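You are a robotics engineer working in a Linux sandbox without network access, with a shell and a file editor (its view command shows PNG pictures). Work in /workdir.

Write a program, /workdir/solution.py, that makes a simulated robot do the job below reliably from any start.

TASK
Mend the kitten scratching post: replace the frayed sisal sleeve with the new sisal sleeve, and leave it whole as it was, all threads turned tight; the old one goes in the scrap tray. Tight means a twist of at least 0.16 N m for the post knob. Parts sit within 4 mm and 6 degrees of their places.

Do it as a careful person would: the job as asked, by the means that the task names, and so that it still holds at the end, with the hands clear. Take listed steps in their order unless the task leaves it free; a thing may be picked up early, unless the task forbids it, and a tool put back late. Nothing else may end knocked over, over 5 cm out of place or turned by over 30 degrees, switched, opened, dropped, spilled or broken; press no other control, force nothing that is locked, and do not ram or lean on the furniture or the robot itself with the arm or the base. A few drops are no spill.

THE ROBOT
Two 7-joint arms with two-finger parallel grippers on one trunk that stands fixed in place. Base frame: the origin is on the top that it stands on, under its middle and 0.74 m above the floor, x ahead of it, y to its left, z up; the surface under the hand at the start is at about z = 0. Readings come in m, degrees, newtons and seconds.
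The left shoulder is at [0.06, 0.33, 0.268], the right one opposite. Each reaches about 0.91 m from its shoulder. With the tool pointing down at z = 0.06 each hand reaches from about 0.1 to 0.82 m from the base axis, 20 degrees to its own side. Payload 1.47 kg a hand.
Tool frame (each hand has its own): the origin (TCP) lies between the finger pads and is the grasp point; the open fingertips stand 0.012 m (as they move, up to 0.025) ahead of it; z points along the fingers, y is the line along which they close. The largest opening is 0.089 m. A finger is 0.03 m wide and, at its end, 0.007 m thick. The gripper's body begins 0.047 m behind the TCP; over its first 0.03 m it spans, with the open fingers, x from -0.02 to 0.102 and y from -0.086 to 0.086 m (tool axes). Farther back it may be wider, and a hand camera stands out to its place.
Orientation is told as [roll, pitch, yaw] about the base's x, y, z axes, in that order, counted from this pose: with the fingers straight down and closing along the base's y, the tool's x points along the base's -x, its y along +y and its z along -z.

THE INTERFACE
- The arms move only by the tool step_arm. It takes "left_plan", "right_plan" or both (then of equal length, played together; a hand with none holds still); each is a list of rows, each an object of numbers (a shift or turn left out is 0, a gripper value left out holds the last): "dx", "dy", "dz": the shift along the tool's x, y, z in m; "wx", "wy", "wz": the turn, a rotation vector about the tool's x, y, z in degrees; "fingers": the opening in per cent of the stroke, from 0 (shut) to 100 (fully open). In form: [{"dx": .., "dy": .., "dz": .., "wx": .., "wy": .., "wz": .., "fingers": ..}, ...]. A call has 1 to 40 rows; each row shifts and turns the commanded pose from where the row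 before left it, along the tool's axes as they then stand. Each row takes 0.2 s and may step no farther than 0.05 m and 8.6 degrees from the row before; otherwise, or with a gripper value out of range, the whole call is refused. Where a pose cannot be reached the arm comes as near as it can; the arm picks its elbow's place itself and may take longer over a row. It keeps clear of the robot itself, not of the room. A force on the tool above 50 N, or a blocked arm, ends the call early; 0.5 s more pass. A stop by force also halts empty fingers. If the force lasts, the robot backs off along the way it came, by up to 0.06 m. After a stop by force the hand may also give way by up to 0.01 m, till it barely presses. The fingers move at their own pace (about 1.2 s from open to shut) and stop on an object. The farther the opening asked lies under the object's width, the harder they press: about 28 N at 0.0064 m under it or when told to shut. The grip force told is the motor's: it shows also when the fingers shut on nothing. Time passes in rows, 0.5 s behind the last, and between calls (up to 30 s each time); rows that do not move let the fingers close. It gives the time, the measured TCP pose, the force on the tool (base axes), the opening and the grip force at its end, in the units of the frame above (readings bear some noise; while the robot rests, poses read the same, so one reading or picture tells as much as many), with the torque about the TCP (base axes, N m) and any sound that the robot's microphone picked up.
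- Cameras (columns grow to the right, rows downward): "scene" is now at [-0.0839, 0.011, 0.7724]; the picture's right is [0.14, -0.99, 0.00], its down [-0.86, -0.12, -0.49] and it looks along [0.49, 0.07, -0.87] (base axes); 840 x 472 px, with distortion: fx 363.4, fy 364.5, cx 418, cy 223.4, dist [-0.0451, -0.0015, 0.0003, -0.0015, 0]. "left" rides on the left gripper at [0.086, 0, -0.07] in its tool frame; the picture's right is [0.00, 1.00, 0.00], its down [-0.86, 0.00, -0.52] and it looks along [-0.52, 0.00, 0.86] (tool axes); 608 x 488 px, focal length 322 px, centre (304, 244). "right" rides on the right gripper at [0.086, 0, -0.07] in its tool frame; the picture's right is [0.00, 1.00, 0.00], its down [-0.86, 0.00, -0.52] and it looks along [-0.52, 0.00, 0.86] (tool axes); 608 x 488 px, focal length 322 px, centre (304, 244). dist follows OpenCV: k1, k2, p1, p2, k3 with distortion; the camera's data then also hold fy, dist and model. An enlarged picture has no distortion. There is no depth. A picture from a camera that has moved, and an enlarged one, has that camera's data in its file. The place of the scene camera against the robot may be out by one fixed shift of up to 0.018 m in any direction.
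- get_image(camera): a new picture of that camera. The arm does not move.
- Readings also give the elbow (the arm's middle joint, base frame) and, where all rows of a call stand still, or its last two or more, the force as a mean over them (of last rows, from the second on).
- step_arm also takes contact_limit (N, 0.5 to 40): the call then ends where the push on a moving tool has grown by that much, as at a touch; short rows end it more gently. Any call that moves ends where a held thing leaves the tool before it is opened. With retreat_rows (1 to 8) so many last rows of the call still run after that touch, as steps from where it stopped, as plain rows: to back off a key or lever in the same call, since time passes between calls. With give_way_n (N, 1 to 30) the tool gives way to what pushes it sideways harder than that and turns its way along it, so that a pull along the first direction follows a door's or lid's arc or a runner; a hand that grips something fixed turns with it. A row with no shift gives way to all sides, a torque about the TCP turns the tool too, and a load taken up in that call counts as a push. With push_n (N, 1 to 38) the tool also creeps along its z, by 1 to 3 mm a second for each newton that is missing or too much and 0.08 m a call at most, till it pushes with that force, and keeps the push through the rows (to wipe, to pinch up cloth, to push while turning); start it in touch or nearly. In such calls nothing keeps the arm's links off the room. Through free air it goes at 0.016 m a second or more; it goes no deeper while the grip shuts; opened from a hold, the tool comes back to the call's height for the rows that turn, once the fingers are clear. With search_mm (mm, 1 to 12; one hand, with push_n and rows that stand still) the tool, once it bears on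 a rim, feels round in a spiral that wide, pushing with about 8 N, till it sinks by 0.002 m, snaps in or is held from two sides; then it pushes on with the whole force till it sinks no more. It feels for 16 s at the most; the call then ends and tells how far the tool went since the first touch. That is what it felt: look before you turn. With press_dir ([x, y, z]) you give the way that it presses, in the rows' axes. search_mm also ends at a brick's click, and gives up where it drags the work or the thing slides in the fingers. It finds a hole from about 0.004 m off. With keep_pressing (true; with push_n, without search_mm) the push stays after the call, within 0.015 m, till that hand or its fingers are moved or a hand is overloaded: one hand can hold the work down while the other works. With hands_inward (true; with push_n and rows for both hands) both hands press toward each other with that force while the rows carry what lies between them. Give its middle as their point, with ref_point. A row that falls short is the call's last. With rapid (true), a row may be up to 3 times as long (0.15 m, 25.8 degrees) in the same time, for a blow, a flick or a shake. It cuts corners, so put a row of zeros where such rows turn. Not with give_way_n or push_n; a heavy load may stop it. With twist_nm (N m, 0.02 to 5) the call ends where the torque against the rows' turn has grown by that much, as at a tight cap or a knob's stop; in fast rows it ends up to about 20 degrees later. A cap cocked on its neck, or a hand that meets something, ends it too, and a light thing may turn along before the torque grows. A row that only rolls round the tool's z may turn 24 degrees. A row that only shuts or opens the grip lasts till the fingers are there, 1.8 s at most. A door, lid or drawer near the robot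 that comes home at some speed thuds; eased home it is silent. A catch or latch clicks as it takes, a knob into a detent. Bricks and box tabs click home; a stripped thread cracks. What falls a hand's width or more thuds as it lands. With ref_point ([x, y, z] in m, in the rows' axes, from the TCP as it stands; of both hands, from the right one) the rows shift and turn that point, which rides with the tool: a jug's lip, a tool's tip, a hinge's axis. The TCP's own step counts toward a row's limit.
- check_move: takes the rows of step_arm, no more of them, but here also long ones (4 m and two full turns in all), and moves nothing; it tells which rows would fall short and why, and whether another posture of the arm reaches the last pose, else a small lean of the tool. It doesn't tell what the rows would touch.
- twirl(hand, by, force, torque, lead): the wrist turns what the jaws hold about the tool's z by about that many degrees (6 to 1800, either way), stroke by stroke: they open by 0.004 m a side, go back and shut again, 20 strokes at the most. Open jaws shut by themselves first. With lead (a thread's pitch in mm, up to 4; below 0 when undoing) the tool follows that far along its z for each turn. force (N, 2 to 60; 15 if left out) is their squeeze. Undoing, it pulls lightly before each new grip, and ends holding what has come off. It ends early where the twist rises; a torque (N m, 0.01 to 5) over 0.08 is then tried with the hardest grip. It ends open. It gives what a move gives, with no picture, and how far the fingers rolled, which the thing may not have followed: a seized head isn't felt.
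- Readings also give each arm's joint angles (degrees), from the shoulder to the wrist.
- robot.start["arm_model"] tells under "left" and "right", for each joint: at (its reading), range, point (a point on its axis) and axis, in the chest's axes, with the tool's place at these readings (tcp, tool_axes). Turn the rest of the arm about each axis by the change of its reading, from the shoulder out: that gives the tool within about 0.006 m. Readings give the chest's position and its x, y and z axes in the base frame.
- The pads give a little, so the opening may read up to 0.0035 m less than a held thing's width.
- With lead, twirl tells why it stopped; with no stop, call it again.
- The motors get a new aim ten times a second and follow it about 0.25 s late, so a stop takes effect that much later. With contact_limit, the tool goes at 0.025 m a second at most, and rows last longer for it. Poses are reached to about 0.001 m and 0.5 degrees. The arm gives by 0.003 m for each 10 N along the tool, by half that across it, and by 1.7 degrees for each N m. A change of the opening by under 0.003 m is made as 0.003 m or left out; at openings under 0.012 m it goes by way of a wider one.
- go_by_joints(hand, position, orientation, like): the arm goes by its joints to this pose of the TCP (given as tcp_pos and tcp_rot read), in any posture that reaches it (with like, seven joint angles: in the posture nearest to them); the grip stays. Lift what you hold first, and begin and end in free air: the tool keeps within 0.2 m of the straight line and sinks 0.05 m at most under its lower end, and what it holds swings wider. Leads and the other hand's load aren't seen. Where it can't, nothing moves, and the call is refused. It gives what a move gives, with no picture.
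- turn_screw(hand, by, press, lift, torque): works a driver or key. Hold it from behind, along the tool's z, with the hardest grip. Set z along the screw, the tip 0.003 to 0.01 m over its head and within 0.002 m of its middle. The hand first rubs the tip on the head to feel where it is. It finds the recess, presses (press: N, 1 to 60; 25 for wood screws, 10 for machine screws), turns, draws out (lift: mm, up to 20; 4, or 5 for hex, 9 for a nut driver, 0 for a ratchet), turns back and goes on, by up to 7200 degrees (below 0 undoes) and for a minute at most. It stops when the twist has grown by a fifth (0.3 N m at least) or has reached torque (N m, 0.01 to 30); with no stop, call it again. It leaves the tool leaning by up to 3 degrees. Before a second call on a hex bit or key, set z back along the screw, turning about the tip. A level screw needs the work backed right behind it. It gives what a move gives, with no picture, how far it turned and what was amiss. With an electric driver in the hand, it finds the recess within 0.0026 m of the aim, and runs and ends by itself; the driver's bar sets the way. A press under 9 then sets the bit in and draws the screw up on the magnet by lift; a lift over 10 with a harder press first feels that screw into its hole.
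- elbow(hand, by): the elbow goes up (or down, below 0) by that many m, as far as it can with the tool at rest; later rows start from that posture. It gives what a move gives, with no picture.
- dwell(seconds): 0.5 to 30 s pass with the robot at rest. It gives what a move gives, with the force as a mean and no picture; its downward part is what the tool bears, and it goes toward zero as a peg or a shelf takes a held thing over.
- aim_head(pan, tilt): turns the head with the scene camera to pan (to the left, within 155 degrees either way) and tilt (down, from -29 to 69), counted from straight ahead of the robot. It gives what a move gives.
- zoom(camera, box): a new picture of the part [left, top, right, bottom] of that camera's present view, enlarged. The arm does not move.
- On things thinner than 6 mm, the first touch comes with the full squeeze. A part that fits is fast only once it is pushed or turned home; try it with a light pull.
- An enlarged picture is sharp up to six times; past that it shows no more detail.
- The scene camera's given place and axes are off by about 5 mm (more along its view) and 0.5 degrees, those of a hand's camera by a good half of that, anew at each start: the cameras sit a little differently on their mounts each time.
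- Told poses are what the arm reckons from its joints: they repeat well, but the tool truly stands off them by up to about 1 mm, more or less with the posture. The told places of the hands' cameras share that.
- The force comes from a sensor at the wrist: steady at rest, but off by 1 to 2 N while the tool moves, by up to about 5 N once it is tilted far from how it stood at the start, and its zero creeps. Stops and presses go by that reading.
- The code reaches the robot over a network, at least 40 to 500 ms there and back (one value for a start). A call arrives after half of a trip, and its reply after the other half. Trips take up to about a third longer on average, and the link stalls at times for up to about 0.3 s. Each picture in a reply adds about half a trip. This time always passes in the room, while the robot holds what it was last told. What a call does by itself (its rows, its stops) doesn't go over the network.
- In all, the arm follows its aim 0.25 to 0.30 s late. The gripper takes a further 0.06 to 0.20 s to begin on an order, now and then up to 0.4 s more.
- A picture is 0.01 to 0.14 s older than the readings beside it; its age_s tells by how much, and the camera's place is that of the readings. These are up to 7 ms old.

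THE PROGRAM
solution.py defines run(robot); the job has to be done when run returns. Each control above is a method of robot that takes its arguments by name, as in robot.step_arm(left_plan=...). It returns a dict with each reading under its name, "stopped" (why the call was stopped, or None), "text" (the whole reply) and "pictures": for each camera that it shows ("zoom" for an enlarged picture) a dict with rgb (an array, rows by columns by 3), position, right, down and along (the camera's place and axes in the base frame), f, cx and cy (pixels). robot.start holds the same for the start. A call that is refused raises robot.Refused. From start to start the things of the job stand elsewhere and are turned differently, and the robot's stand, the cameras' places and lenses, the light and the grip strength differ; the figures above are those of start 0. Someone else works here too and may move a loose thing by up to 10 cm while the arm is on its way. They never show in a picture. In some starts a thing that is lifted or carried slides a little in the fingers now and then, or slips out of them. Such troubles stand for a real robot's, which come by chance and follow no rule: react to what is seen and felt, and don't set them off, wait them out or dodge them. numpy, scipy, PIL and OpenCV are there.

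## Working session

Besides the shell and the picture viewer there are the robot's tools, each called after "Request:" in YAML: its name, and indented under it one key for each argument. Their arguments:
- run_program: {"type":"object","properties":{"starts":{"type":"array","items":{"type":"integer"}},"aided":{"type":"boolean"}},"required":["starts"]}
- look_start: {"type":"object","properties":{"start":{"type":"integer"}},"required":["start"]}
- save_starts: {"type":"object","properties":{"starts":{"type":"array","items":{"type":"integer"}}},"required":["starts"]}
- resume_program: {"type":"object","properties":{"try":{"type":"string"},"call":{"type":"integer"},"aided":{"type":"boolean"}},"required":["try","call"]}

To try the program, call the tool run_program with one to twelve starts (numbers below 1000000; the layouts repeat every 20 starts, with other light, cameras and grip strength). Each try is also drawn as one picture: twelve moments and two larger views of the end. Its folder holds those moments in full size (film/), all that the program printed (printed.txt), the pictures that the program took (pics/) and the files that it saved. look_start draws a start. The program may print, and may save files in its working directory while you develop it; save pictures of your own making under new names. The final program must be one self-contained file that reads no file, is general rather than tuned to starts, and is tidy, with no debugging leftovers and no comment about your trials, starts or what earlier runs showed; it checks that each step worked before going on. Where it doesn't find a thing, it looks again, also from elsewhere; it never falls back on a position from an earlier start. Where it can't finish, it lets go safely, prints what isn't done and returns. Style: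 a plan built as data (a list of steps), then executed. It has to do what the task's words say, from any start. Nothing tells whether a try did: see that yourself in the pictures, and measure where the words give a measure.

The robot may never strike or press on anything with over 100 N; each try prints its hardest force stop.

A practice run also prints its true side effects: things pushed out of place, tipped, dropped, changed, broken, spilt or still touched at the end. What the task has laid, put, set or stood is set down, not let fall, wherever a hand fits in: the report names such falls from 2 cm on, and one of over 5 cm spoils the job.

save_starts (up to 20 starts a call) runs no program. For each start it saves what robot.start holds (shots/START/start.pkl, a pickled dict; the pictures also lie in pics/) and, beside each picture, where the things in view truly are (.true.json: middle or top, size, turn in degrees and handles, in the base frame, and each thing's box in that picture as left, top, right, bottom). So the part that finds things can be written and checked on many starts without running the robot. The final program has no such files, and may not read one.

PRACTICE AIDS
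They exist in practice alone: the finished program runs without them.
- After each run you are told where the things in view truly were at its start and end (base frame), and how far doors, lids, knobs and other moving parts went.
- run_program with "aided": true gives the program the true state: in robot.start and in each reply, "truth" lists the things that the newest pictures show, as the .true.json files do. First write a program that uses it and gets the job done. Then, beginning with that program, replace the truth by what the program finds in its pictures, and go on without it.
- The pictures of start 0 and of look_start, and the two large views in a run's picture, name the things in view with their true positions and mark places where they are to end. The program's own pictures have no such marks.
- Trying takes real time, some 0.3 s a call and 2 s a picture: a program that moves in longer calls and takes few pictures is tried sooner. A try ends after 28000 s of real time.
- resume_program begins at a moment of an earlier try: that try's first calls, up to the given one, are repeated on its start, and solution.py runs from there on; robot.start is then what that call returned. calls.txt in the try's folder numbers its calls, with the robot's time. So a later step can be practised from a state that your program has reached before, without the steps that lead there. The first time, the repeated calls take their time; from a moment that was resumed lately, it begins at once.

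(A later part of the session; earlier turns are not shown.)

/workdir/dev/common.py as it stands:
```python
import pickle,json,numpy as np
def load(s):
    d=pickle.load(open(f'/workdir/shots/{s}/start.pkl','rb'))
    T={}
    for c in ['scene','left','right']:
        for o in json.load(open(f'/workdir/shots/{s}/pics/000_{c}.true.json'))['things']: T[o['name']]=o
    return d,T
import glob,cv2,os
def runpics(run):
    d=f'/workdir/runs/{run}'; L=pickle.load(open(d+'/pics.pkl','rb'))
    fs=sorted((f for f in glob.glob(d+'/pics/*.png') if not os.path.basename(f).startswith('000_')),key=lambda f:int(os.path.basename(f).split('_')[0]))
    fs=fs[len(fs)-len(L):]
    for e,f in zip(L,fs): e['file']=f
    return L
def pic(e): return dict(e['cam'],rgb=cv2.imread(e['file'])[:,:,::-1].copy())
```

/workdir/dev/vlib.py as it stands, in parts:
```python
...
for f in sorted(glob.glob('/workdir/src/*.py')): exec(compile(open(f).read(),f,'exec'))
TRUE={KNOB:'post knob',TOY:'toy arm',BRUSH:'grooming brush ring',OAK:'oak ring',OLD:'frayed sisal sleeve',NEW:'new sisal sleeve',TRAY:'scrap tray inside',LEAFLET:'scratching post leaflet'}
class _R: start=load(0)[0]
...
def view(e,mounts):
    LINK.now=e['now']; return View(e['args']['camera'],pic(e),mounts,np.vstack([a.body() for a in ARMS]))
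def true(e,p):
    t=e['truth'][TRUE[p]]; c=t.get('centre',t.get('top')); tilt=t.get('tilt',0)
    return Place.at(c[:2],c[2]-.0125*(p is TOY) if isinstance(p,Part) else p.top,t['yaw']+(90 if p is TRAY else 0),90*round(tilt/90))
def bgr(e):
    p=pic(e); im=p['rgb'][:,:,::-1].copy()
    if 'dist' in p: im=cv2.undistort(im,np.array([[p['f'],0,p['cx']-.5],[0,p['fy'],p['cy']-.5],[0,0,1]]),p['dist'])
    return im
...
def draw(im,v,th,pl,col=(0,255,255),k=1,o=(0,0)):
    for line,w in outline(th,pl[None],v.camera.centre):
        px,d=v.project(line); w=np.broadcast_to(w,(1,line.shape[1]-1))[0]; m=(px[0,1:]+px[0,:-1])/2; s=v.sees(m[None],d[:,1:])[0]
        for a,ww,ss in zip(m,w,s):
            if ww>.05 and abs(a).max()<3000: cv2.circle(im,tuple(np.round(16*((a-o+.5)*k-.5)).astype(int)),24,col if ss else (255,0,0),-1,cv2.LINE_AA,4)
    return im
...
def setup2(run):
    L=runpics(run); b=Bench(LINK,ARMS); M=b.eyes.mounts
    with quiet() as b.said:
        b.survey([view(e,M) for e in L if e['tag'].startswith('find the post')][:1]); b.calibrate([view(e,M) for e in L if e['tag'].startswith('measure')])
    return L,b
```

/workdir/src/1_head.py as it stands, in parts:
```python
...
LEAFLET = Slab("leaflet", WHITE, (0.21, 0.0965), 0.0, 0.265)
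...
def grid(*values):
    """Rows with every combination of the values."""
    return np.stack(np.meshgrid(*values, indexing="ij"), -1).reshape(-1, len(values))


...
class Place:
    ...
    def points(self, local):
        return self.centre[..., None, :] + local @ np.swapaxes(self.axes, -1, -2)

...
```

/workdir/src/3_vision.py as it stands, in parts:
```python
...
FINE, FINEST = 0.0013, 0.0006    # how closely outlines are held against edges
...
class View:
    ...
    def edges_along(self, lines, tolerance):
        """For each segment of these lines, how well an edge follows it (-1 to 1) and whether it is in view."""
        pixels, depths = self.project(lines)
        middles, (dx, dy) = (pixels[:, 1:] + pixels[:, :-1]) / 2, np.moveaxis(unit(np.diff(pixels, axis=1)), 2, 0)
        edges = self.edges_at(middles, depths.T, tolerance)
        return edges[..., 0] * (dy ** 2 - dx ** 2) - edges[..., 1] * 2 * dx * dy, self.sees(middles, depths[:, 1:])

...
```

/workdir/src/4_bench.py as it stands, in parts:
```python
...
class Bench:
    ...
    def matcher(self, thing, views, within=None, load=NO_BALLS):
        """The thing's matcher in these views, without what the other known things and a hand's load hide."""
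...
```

```bash
cd /workdir && cat > /tmp/t10.py <<'EOF'
exec(open('/workdir/dev/vlib.py').read())
L,b=setup2('018_start7'); M=b.eyes.mounts; print([l for l in b.said.getvalue().split('\n') if 'leaflet' in l], b.places[LEAFLET].xy,b.places[LEAFLET].yaw)
row=[]
for i in (0,36,6):
    e=L[i]; v=view(e,M); T=true(L[6],LEAFLET); im=draw(draw(bgr(e),v,LEAFLET,T),v,LEAFLET,b.places[LEAFLET],(255,0,255)); row.append(cv2.resize(im,None,fx=400/im.shape[0],fy=400/im.shape[0])); print(matcher(LEAFLET,[v])(T[None],FINE))
cv2.imwrite('/tmp/m.png',np.hstack(row))
EOF
OMP_NUM_THREADS=1 python3 /tmp/t10.py; grep -h "survey leaflet" runs/01[678]*/log.txt | paste -s
```

```text
['  survey leaflet [0.725 0.169] -99.1 0.26'] [0.756 0.233] -97.02272928540488
[0.147]
[-0.06]
[-0.041]
  survey leaflet [0.561 0.072] -80.8 0.32	  survey leaflet [0.596 0.124] -97.4 0.31	  survey leaflet [ 0.408 -0.355] -178.8 0.26	  survey leaflet [0.561 0.072] -80.8 0.32	  survey leaflet [ 0.555 -0.03 ] -89.8 0.21	  survey leaflet [0.5   0.163] -80.7 0.37	  survey leaflet [ 0.412 -0.355] -179.1 0.31	  survey leaflet [0.547 0.02 ] -96.2 0.3	  survey leaflet [0.569 0.111] -108.4 0.24	  survey leaflet [ 0.577 -0.057] -85.9 0.35	  survey leaflet [0.725 0.169] -99.1 0.26
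```

View /tmp/m.png

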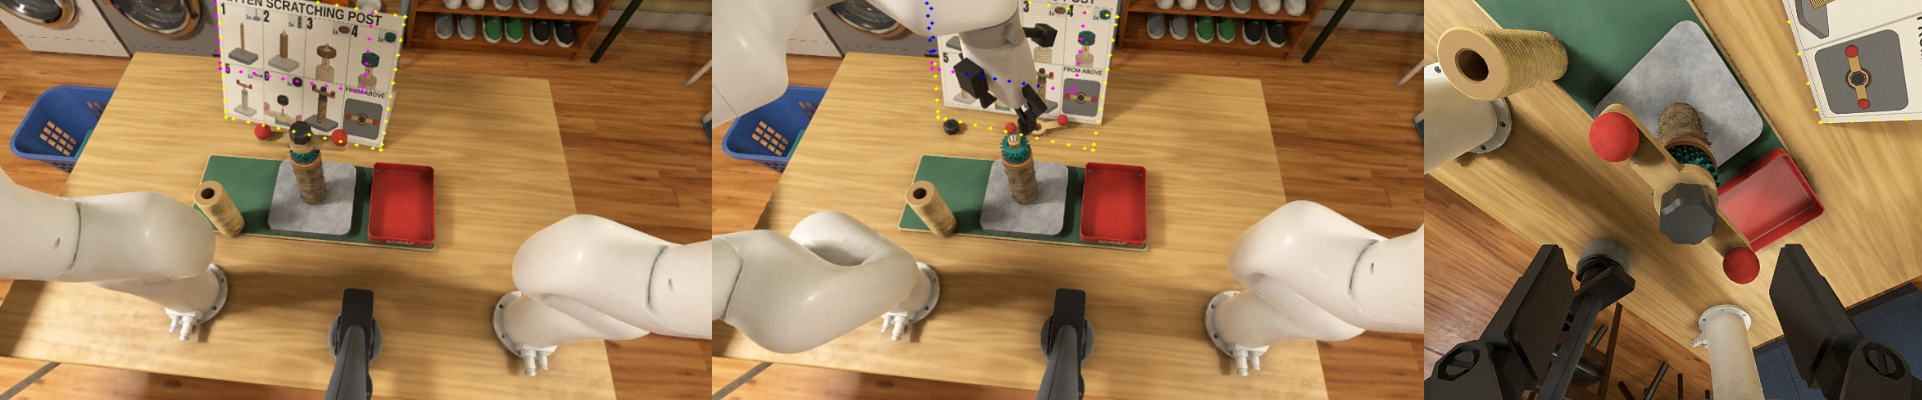

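```bash
cd /workdir && cat > /tmp/t11.py <<'EOF'
exec(open('/workdir/dev/vlib.py').read())
VS=[]
for run in ('018_start19','018_start11','017_start9','017_start3'):
    L,b=setup2(run); M=b.eyes.mounts
    E=[e for e in L if 'scratching post leaflet' in e['truth'] and e['tag'].startswith(('find','measure'))][:30]
    VS+=[(view(e,M),true(e,LEAFLET)) for e in E]
print(len(VS))
def sc(a,b):
    n=d=0
    for v,T in VS:
        f,s=v.edges_along(T.points(np.linspace(a,b,30))[None],FINE); n+=(f*s).sum(); d+=s.sum()
    return n/d
def best(name,fn,*axes):
    G=grid(*axes); S=np.array([sc(*fn(*g)) for g in G]); i=np.argsort(-S)[:3]; print(name,np.round(G[i],4).tolist(),S[i])
r=np.arange
best('bottom',lambda y,z:([-.2,y,z],[.2,y,z]),r(-.104,-.085,.0015),r(-.268,-.256,.002))
best('top',lambda y,z:([-.2,y,z],[.2,y,z]),r(.04,.075,.002),r(-.012,.006,.002))
for s in (1,-1): best('side',lambda x,dy:([s*x,-.0965+dy,-.265],[s*x,.058+dy,0]),r(.202,.216,.001),r(-.01,.01,.002))
EOF
OMP_NUM_THREADS=1 python3 /tmp/t11.py; cat dev/v_survey.py | head -20
```

```text
86
bottom [[-0.0965, -0.26], [-0.098, -0.258], [-0.098, -0.256]] [0.654 0.624 0.621]
top [[0.056, 0.0], [0.054, 0.002], [0.056, 0.002]] [0.626 0.543 0.53 ]
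side [[0.211, -0.004], [0.21, -0.006], [0.21, -0.004]] [0.601 0.592 0.55 ]
side [[0.211, -0.004], [0.212, -0.002], [0.21, -0.004]] [0.666 0.628 0.616]
exec(open('/workdir/dev/vlib.py').read())
import time
for s in map(int,sys.argv[1:]):
    d,T=load(s); LINK.now=d; v=View('scene',d['pictures']['scene'],{},np.vstack([a.body() for a in ARMS])); b=Bench(LINK,ARMS); t0=time.time()
    import io,contextlib; buf=io.StringIO()
    with contextlib.redirect_stdout(buf):
        try: b.survey([v])
        except Trouble as e: print(e)
    e=dict(truth=T); t=true(e,TOY); out=[]
    for (th,pl),l in zip(b.places.items(),buf.getvalue().split('\n')[:5]):
        if th is LEAFLET and TRUE[th] not in T: out.append(l[16:]); continue
        q=true(e,th) if th in TRUE else t; out.append('%s %s e%.0f a%.0f'%(th.name[-5:],l.split()[-1],1000*norm(pl.xy-q.xy),wrap(pl.yaw-q.yaw,{FOOT:90,LEAFLET:360}.get(th,180))))
    print(s,' | '.join(out),buf.getvalue().split('\n')[-3:-1] if 'sight' in buf.getvalue() else '','%.0fs'%(time.time()-t0),flush=True)
```

```bash
cd /workdir && wc -l src/*.py && cat src/1_head.py src/2_arm.py
```

```text
  242 src/1_head.py
  242 src/2_arm.py
  338 src/3_vision.py
  272 src/4_bench.py
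  511 src/5_job.py
 1605 total
"""Mend the kitten scratching post: swap its frayed sisal sleeve for the new one.

The post is a loose foot with a rod. On the rod sit, from below, the sleeve, an oak ring, a brush ring
and a toy arm; a knob on a threaded stud holds them. PLAN, at the end of this file, lists the steps.

Lengths are in metres and angles in degrees. A tool pose is [x, y, z, yaw, lean]: at lean 0 the fingers
point down, and above 0 they point toward the heading yaw, with the hand's camera beneath them.
"""
from dataclasses import dataclass
from itertools import cycle

import cv2
import numpy as np
from scipy.optimize import least_squares
from scipy.spatial.transform import Rotation

# --------------------------------------------------------------------------------------------- things

ROD_RADIUS, ROD_TOP, STUD_TOP = 0.011, 0.242, 0.257
THREAD_PITCH_MM, THREAD_LENGTH = 1.25, 0.007
TIGHT_NM = 0.25
STROKE = 0.089
TOUCH_N, SEAT_N, GIVE_WAY_N = 4.5, 9.0, 2.0

# Colours, as the ranges of log brightness, log(red / green) and log(blue / green).
RED = ((0, 9), (0.52, 9), (-9, 9))
TEAL = ((0, 9), (-9, -0.25), (-0.27, 9))
GREEN_OR_GREY = ((0, 9), (-0.5, 0.15), (-9, 9))
GREY = ((4.1, 9), (-0.12, 0.2), (-0.26, 9))
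WHITE = ((4.5, 9), (-0.12, 0.25), (-0.34, 9))
BLACK = ((0, 4.75), (-0.12, 0.24), (-0.42, 9))
BROWN = ((0, 4.8), (0.1, 0.5), (-9, -0.22))
WOOD = ((0, 9), (0.18, 0.55), (-9, -0.3))
STRAW = ((4.1, 9), (0.08, 0.42), (-9, -0.36))


@dataclass(frozen=True)
class Slab:
    """A thing with a rectangular ground plan. Its place is the middle of its top."""
    name: str
    colour: tuple
    half: tuple         # half its length and width
    corner: float       # radius of its corners
    top: float


@dataclass(frozen=True)
class Part:
    """A part of the post. Its place is the middle of its round body."""
    name: str
    colour: tuple
    width: float        # between the jaws
    radius: float       # of its rims
    bore: float = 0.0   # radius of its hole
    bevel: float = 0.0  # how far the rims lie back from its ends
    height: float = 0.0
    seat: float = 0.0   # z of its underside on the post
    grip: float = 0.0   # distance of the grasp point from its middle
    lean: float = 0.0   # of the hand that holds it upright


BOARD = Slab("board", GREEN_OR_GREY, (0.272, 0.097), 0.018, 0.01)
FOOT = Slab("post's foot", GREY, (0.0903, 0.0903), 0.02, 0.032)
TRAY = Slab("scrap tray", RED, (0.092, 0.069), 0.012, 0.042)
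LEAFLET = Slab("leaflet", WHITE, (0.21, 0.0965), 0.0, 0.265)
TRAY_FLOOR = 0.014
LEAFLET_RIDGE = 0.058   # how far behind its middle the leaflet's top edge stands

KNOB = Part("post knob", BLACK, 0.036, 0.0184, 0.0, 0.0033, 0.028, 0.243, 0.015)
TOY = Part("toy arm", RED, 0.046, 0.0234, 0.012, 0.0005, 0.015, 0.228, 0.018)
BRUSH = Part("brush ring", TEAL, 0.051, 0.0222, 0.0116, 0.0008, 0.03, 0.198, 0.012)
OAK = Part("oak ring", WOOD, 0.055, 0.0294, 0.0116, 0.0018, 0.016, 0.182, 0.0215)
OLD = Part("frayed sleeve", BROWN, 0.052, 0.028, 0.0115, 0.0005, 0.15, 0.032, 0.05, 65.0)
NEW = Part("new sleeve", STRAW, 0.052, 0.028, 0.0115, 0.0005, 0.15, 0.032, 0.05, 50.0)
BALL = Part("toy ball", RED, 0.028, 0.014)
TOY_BALLS = np.array([[0.0662, 0, 0.0185], [-0.0662, 0, 0.0185]])
TOY_ON_SIDE = 121.0     # its tilt when it lies on both balls and the rim of its hub


class Trouble(Exception):
    """Something did not go as it should."""


class Slipped(Trouble):
    """The held part has left the fingers."""


class NoWay(Trouble):
    """There is no clear route to a pose."""


# ------------------------------------------------------------------------------------------- geometry

def wrap(angle, period=360.0):
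    """The angle brought to within half a period of zero."""
    return (angle + period / 2) % period - period / 2


def heading(yaw):
    yaw = np.radians(yaw)
    return np.stack([np.cos(yaw), np.sin(yaw)], -1)


def bearing(vector):
    return np.degrees(np.arctan2(vector[..., 1], vector[..., 0]))


def norm(vectors):
    return np.linalg.norm(vectors, axis=-1)


def unit(vectors):
    return vectors / np.maximum(norm(vectors), 1e-12)[..., None]


def grid(*values):
    """Rows with every combination of the values."""
    return np.stack(np.meshgrid(*values, indexing="ij"), -1).reshape(-1, len(values))


def pose(xy, z, yaw, lean=0.0):
    return np.array([xy[0], xy[1], z, yaw, lean], float)


def at_height(tool_pose, z):
    return pose(tool_pose, z, *tool_pose[3:])


def raised(tool_pose, by):
    return at_height(tool_pose, tool_pose[2] + by)


def tool_axes(yaw, lean):
    """The tool's axes, as columns in the base frame."""
    yaw, lean = np.broadcast_arrays(np.radians(yaw), np.radians(lean))
    cy, sy, cl, sl = np.cos(yaw), np.sin(yaw), np.cos(lean), np.sin(lean)
    columns = [[-cl * cy, -cl * sy, -sl], [-sy, cy, 0 * cy], [sl * cy, sl * sy, -cl]]
    return np.stack([np.stack(column, -1) for column in columns], -1)


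@dataclass(frozen=True, eq=False)
class Place:
    """A point with axes (as columns), or an array of such."""
    centre: np.ndarray
    axes: np.ndarray

    @classmethod
    def at(cls, xy, z, yaw=0.0, roll=0.0):
        """Rolled about its own x, which points along the heading yaw."""
        x, y, z, yaw, roll = np.broadcast_arrays(*np.asarray(xy, float).T, z, yaw, roll)
        turn = Rotation.from_euler("xz", np.stack([roll, yaw], -1), degrees=True)
        return cls(np.stack([x, y, z], -1), turn.as_matrix())

    @property
    def xy(self):
        return self.centre[..., :2]

    @property
    def z(self):
        return self.centre[..., 2]

    @property
    def axis(self):
        return self.axes[..., 2]

    @property
    def yaw(self):
        return bearing(self.axes[..., 0])

    @property
    def tilt(self):
        return np.degrees(np.arccos(np.clip(self.axis[..., 2], -1, 1)))

    def __getitem__(self, index):
        return Place(self.centre[index], self.axes[index])

    def __matmul__(self, other):
        return Place(self.centre + (self.axes @ other.centre[..., None])[..., 0], self.axes @ other.axes)

    def inverse(self):
        return Place(-self.axes.T @ self.centre, self.axes.T)

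    def points(self, local):
        return self.centre[..., None, :] + local @ np.swapaxes(self.axes, -1, -2)

    def balls(self, local):
        """Balls [x, y, z, radius] given in these axes."""
        return np.column_stack([self.points(local[:, :3]), local[:, 3]])


def half_height(part, axis):
    """How far the part's round body reaches under its middle, with its axis pointing this way."""
    return abs(axis[..., 2]) * part.height / 2 + norm(axis[..., :2]) * part.width / 2


def part_balls(part):
    """Balls [x, y, z, radius] that cover the part, in its own axes."""
    if part is TOY:
        ends = np.vstack([TOY_BALLS, TOY_BALLS * [1, 0, 0], TOY_BALLS * [0.6, 0, 0]])
        return np.vstack([np.insert(ends, 3, BALL.radius + 0.001, 1), [0, 0, 0, part.radius]])
    spread = max(part.height / 2 - 0.023, 0)
    return grid([0], [0], np.linspace(-spread, spread, 1 + int(spread / 0.015)), [part.width / 2 + 0.004])


def corners(slab, place):
    return place.points(np.array([[1, 1, 0], [-1, 1, 0], [-1, -1, 0], [1, -1, 0]]) * [*slab.half, 0])


def block(xy, top, half=(0.0, 0.0), yaw=0.0, radius=0.0):
    """An upright obstacle on the table: a rectangle grown by a radius."""
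    return [xy[0], xy[1], *heading(yaw), *half, radius, top]


def blocks_of(thing, place):
    """Blocks that cover the thing."""
    if isinstance(thing, Part):
        return [block((x, y), z + radius, radius=radius) for x, y, z, radius in place.balls(part_balls(thing))]
    if thing is TRAY:
        ends = corners(TRAY, place)
        return [block((a + b) / 2, TRAY.top, (norm(a - b) / 2, 0), bearing(a - b), 0.003)
                for a, b in zip(ends, np.roll(ends, 1, 0))]
    if thing is LEAFLET:
        return [block(place.xy + 0.075 * step * heading(place.yaw + 90), LEAFLET.top * (step + 0.1),
                      np.subtract(LEAFLET.half, (0, 0.075 * step)), place.yaw) for step in np.arange(10) / 10]
    return [block(place.xy, thing.top, thing.half, place.yaw)]


def outside(points, blocks):
    """How far each point lies outside the ground plan of each block (below 0: inside)."""
    x, y, cos, sin, half_u, half_v, radius, _ = np.asarray(blocks).T
    dx, dy = points[..., 0, None] - x, points[..., 1, None] - y
    u, v = abs(dx * cos + dy * sin) - half_u, abs(dy * cos - dx * sin) - half_v
    return np.hypot(np.maximum(u, 0), np.maximum(v, 0)) + np.minimum(np.maximum(u, v), 0) - radius


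def clearance(points, blocks):
    """The distance of each point from the nearest block."""
    aside, above = outside(points, blocks), points[..., 2, None] - np.asarray(blocks)[:, 7]
    gap = np.hypot(np.maximum(aside, 0), np.maximum(above, 0)) + np.minimum(np.maximum(aside, above), 0)
    return gap.min(-1)


# ----------------------------------------------------------------------------------------------- arms

class Link:
    """The robot and its latest readings."""

    def __init__(self, robot):
        self.robot, self.now = robot, robot.start

    def call(self, name, **arguments):
        try:
            reply = getattr(self.robot, name)(**arguments)
        except self.robot.Refused as refusal:
            raise Trouble(f"{name} was refused: {refusal}") from refusal
        if "left_tcp_pos" in reply:
            self.now = reply
        return reply


def finger_balls(opening):
    """Balls [x, y, z, radius] in the tool frame that cover the fingers and the palm."""
    side = opening / 2 + 0.004
    finger = np.array([[0.006, side, 0.013, 0.006], [-0.006, side, 0.013, 0.006], [0, side + 0.003, -0.012, 0.014],
                       [0, side + 0.014, -0.05, 0.022]])
    return np.vstack([finger, finger * [1, -1, 1, 1], [0, 0, -0.068, 0.021]])


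class Arm:
    """One arm: its kinematics, the rehearsal of routes, and checked moves."""

    # Balls in the tool frame that cover the hand behind its fingers, with the camera.
    HAND = np.array([[0, 0.045, -0.09, 0.03], [0, -0.045, -0.09, 0.03], [0, 0, -0.118, 0.04], [0, 0, -0.16, 0.045],
                     [0, 0, -0.205, 0.045], [0, 0, -0.25, 0.05], [0.092, 0, -0.08, 0.026], [0.06, 0, -0.11, 0.018]])
    LINK_RADIUS = 0.07
    FULL_STRETCH = 0.645    # from shoulder to wrist
    # The least x and z of a route's middle stretch, and the share of the way before and after that stretch.
    DETOURS = [(-1, 0, 0.3), (-1, 0.2, 0), (-1, 0.33, 0), (-1, 0.42, 0), (0.25, 0.33, 0.3), (0.3, 0.45, 0.2)]

    def __init__(self, link, side):
        self.link, self.side = link, side
        model, chest = link.robot.start["arm_model"][side], np.array(link.now["chest position"])
        self.zero, self.limits = np.radians(model["at"]), np.radians(model["range"])
        self.points, self.axes = np.array(model["point"]) + chest, unit(np.array(model["axis"]))
        self.home = Place(np.array(model["tcp"]) + chest, np.array(model["tool_axes"]).T)
        self.shoulder = self.points[0, :2]
        self.aim = self.tool

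    def reading(self, name):
        return np.array(self.link.now[f"{self.side}_{name}"], float)

    @property
    def joints(self):
        return np.radians(self.reading("joint angles"))[None]

    @property
    def tool(self):
        """The tool's place as it is read."""
        turn = Rotation.from_euler("xyz", self.reading("tcp_rot"), degrees=True).as_matrix()
        return Place(self.reading("tcp_pos"), turn @ np.diag([-1.0, 1.0, -1.0]))

    @property
    def pose(self):
        """The pose that the arm was last told to hold."""
        yaw = bearing(self.aim.axes[:, 1]) - 90
        lean = np.degrees(np.arctan2(self.aim.axis[:2] @ heading(yaw), -self.aim.axis[2]))
        rolled = -np.sign(self.axes[6] @ self.home.axis) * self.reading("joint angles")[6]
        expected = self.easy_yaw(self.aim.xy) + rolled
        return pose(self.aim.xy, self.aim.z, expected + wrap(yaw - expected), lean)

    def easy_yaw(self, xy):
        """The yaw at which the wrist is in the middle of its range over this place."""
        return bearing(np.asarray(xy)[..., :2] - self.shoulder) + 180

    def unwound(self, poses):
        """The poses with their yaw counted so that the wrist need not pass its stop."""
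        poses = np.array(poses, float)
        easy = self.easy_yaw(poses)
        poses[..., 3] = easy + wrap(poses[..., 3] - easy)
        return poses

    def forward(self, joints):
        """Points and axes of the joints, and the tool's place, for rows of joint angles."""
        turn, shift = np.tile(np.eye(3), (len(joints), 1, 1)), np.zeros((len(joints), 3))
        points, axes = [], []
        for point, axis, angles in zip(self.points, self.axes, (joints - self.zero).T):
            points.append(turn @ point + shift)
            axes.append(turn @ axis)
            turn = turn @ Rotation.from_rotvec(angles[:, None] * axis).as_matrix()
            shift = points[-1] - turn @ point
        return np.stack(points, 1), np.stack(axes, 1), Place(shift, turn) @ self.home

    def balls(self, joints, front):
        """Centres and radii of the front balls (fingers and load), then of balls that cover hand and forearm."""
        points, _, tool = self.forward(joints)
        hand = np.vstack([front, self.HAND])
        share = np.linspace(0, 1, 5)[:, None]
        forearm = points[:, None, 5] * (1 - share) + points[:, None, 3] * share
        return np.concatenate([tool.points(hand[:, :3]), forearm], 1), np.r_[hand[:, 3], [self.LINK_RADIUS] * 5]

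    def body(self):
        """Balls that cover the whole arm as it stands."""
        centres, radii = self.balls(self.joints, finger_balls(self.reading("width")))
        points = self.forward(self.joints)[0][0]
        upper = np.vstack([np.linspace([*self.shoulder, 0.05], points[1], 5), np.linspace(points[1], points[3], 6)])
        return np.vstack([np.column_stack([centres[0], radii]), np.insert(upper, 3, self.LINK_RADIUS, 1), [*points[1], 0.09]])

    def follow(self, joints, poses):
        """The least change of the joints that brings the tool to nearby poses, and how far that stretches the arm."""
        wanted = tool_axes(poses[:, 3], poses[:, 4])
        for _ in range(3):
            points, axes, tool = self.forward(joints)
            askew = Rotation.from_matrix(wanted @ tool.axes.transpose(0, 2, 1)).as_rotvec()
            error = np.hstack([poses[:, :3] - tool.centre, askew])
            effect = np.concatenate([np.cross(axes, tool.centre[:, None] - points), axes], 2)
            damped = effect.transpose(0, 2, 1) @ effect + 1e-3 * np.eye(6)
            joints = joints + np.clip(effect @ np.linalg.solve(damped, error[..., None]), -0.5, 0.5)[..., 0]
        return joints, np.where(norm(error[:, :3]) < 0.02, norm(points[:, 5] - points[:, 1]), self.FULL_STRETCH)

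    def rehearse(self, routes, front, blocks, other=None):
        """A cost for each route, by its nearness to obstacles and joint stops; infinite where it can't be taken.

        On an upright leg the front balls may come near the table and whatever stands right beneath the tool.
        """
        routes, blocks = self.unwound(routes), np.array(blocks)
        joints, start = np.tile(self.joints, (len(routes), 1)), np.tile(self.pose, (len(routes), 1))
        others = other.body() if other else None
        gaps, margins, length = [], [], 0
        for end in routes.transpose(1, 0, 2):
            upright = norm((end - start)[:, :2]) < 0.02
            beside = blocks[(outside(end[upright], blocks) > 0.005).all(0)]
            steps = int(np.max(abs(end - start) / [0.025, 0.025, 0.03, 15, 15])) + 1
            for share in np.linspace(0, 1, steps + 1)[1:]:
                joints, stretch = self.follow(joints, start + share * (end - start))
                centres, radii = self.balls(joints, front)
                gap = np.minimum(clearance(centres, blocks), centres[..., 2])
                if gaps:
                    gap[upright, :len(front)] = clearance(centres[upright, :len(front)], beside)
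                if other:
                    gap = np.minimum(gap, (norm(centres[:, :, None] - others[:, :3]) - others[:, 3]).min(-1))
                gaps.append(gap - radii)
                to_stops = np.degrees(np.minimum(joints - self.limits[:, 0], self.limits[:, 1] - joints))
                margins.append(np.column_stack([to_stops, 500 * (self.FULL_STRETCH - stretch)]))
            length = length + norm((end - start) / [1, 1, 1, 600, 600])
            start = end
        gap, margin = np.min(gaps[1:], 0), np.min(margins, 0)
        cost = np.exp(-gap / 0.015).sum(1) + 3 * np.exp(-np.maximum(margin, 0) / 20).sum(1) + 0.6 * length
        possible = (gap > np.minimum(0.002, gaps[0] - 0.002)).all(1) & (margin > np.minimum(4, margins[0] - 1)).all(1)
        return np.where(possible, cost, np.inf)

    def routes(self, goals, rise):
        """Ways to each goal that end with a descent by rise: direct, or by a stretch that is higher and farther out."""
        here, routes = self.pose, []
        for goal in self.unwound(goals):
            entry = raised(goal, rise)
            for least_x, least_z, inset in self.DETOURS:
                middle = np.array([here + inset * (entry - here), entry + inset * (here - entry)])
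                middle[:, [0, 2]] = np.maximum(middle[:, [0, 2]], [least_x, least_z])
                routes.append([here, *middle, entry, goal])
        return np.array(routes)

    def rows(self, poses):
        """The rows that lead from the commanded pose through these poses."""
        rows, before = [], self.aim
        for target in poses:
            after = Place(target[:3], tool_axes(*target[3:]))
            step = before.inverse() @ after
            numbers = np.r_[step.centre, Rotation.from_matrix(step.axes).as_rotvec(degrees=True)]
            rows.append(dict(zip(("dx", "dy", "dz", "wx", "wy", "wz"), numbers.tolist())))
            before = after
        return rows

    def path(self, route, stride, turn, ease):
        """Poses along the route, at most a stride and a turn apart; with ease, each leg starts and ends slowly."""
        poses, start = [], self.pose
        for end in self.unwound(route):
            if norm(end[:2] - start[:2]) < 0.05 and abs(wrap(end[3] - start[3])) < 30:
                end[3] = start[3] + wrap(end[3] - start[3])
            length = max(norm(end[:3] - start[:3]) / stride, norm(end[3:] - start[3:]) / turn, 0.1)
            ramp = [1 / 3, 2 / 3] if ease and length > 2 else [1 / 2] if ease and length > 0.5 else []
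            paces = np.array(ramp + [1] * int(np.ceil(length - len(ramp))) + ramp[::-1])
            poses += [start + share * (end - start) for share in np.cumsum(paces) / paces.sum()]
            start = end
        return poses

    def can_take(self, route):
        """Whether the robot itself finds the route within its reach."""
        rows = self.rows(self.path(route, 0.2, 60, ease=False))
        try:
            return "would fall short" not in self.link.call("check_move", **{f"{self.side}_plan": rows})["text"]
        except Trouble:
            return False

    def act(self, name, **arguments):
        """A call after which the commanded pose is known only from the readings; gives why it stopped."""
        stopped = self.link.call(name, **arguments)["stopped"] or ""
        self.aim = self.tool
        return stopped

    def move(self, *route, speed=0.2, opening=None, touch=None, give_way=None):
        """Go through the route. With touch (N), end at a contact and tell whether there was one."""
        poses = self.path(route, 0.2 * speed, 8.0, ease=touch is None)
        options = {name: force for name, force in (("contact_limit", touch), ("give_way_n", give_way)) if force}
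        for first in range(0, len(poses), 40):
            batch, start = poses[first:first + 40], self.aim
            rows = self.rows(batch)
            if opening is not None:
                rows[0]["fingers"] = min(100.0, 100 * opening / STROKE)
            stopped = self.act("step_arm", **{f"{self.side}_plan": rows}, **options)
            if "left the tool" in stopped:
                raise Slipped("the part has left the fingers")
            if touch and "as was asked" in stopped:
                return True
            if stopped:
                raise Trouble(f"the {self.side} arm {stopped}")
            if not give_way:
                self.arrive(Place(batch[-1][:3], tool_axes(*batch[-1][3:])), norm(batch[-1][:3] - start.centre))
        return False

    def arrive(self, wanted, way):
        """Check that the tool is where it was sent; only what exceeds the arm's slack counts as a change of aim."""
        off, askew = self.tool.centre - wanted.centre, Rotation.from_matrix(wanted.axes.T @ self.tool.axes).as_rotvec()
        if norm(off) > 0.004 + 0.01 * way or norm(askew) > np.radians(2):
            raise Trouble(f"the {self.side} arm fell short of its pose")
        share = max(0.25, 1 - 0.0006 / max(norm(off), 0.0006))
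        self.aim = Place(wanted.centre + share * off, wanted.axes @ Rotation.from_rotvec(0.25 * askew).as_matrix())

    @property
    def twisted(self):
        """Whether the upper arm or the forearm has rolled round toward its stop."""
        return abs(self.reading("joint angles")[[2, 4]]).max() > 110

    def untwist(self):
        """Take the plainest posture for the present pose, which has to be in free air."""
        angles = self.reading("joint angles")
        plain = [wrap(angles[0] + angles[2]), 0.0, 0.0, 90.0, 0.0, 90.0, 0.0]
        self.act("go_by_joints", hand=self.side, position=self.reading("tcp_pos").tolist(),
                 orientation=self.reading("tcp_rot").tolist(), like=np.array(plain).tolist())

    def fingers(self, opening):
        """Drive the jaws to this opening."""
        self.link.call("step_arm", **{f"{self.side}_plan": [{"fingers": min(100.0, 100 * opening / STROKE)}]})
```

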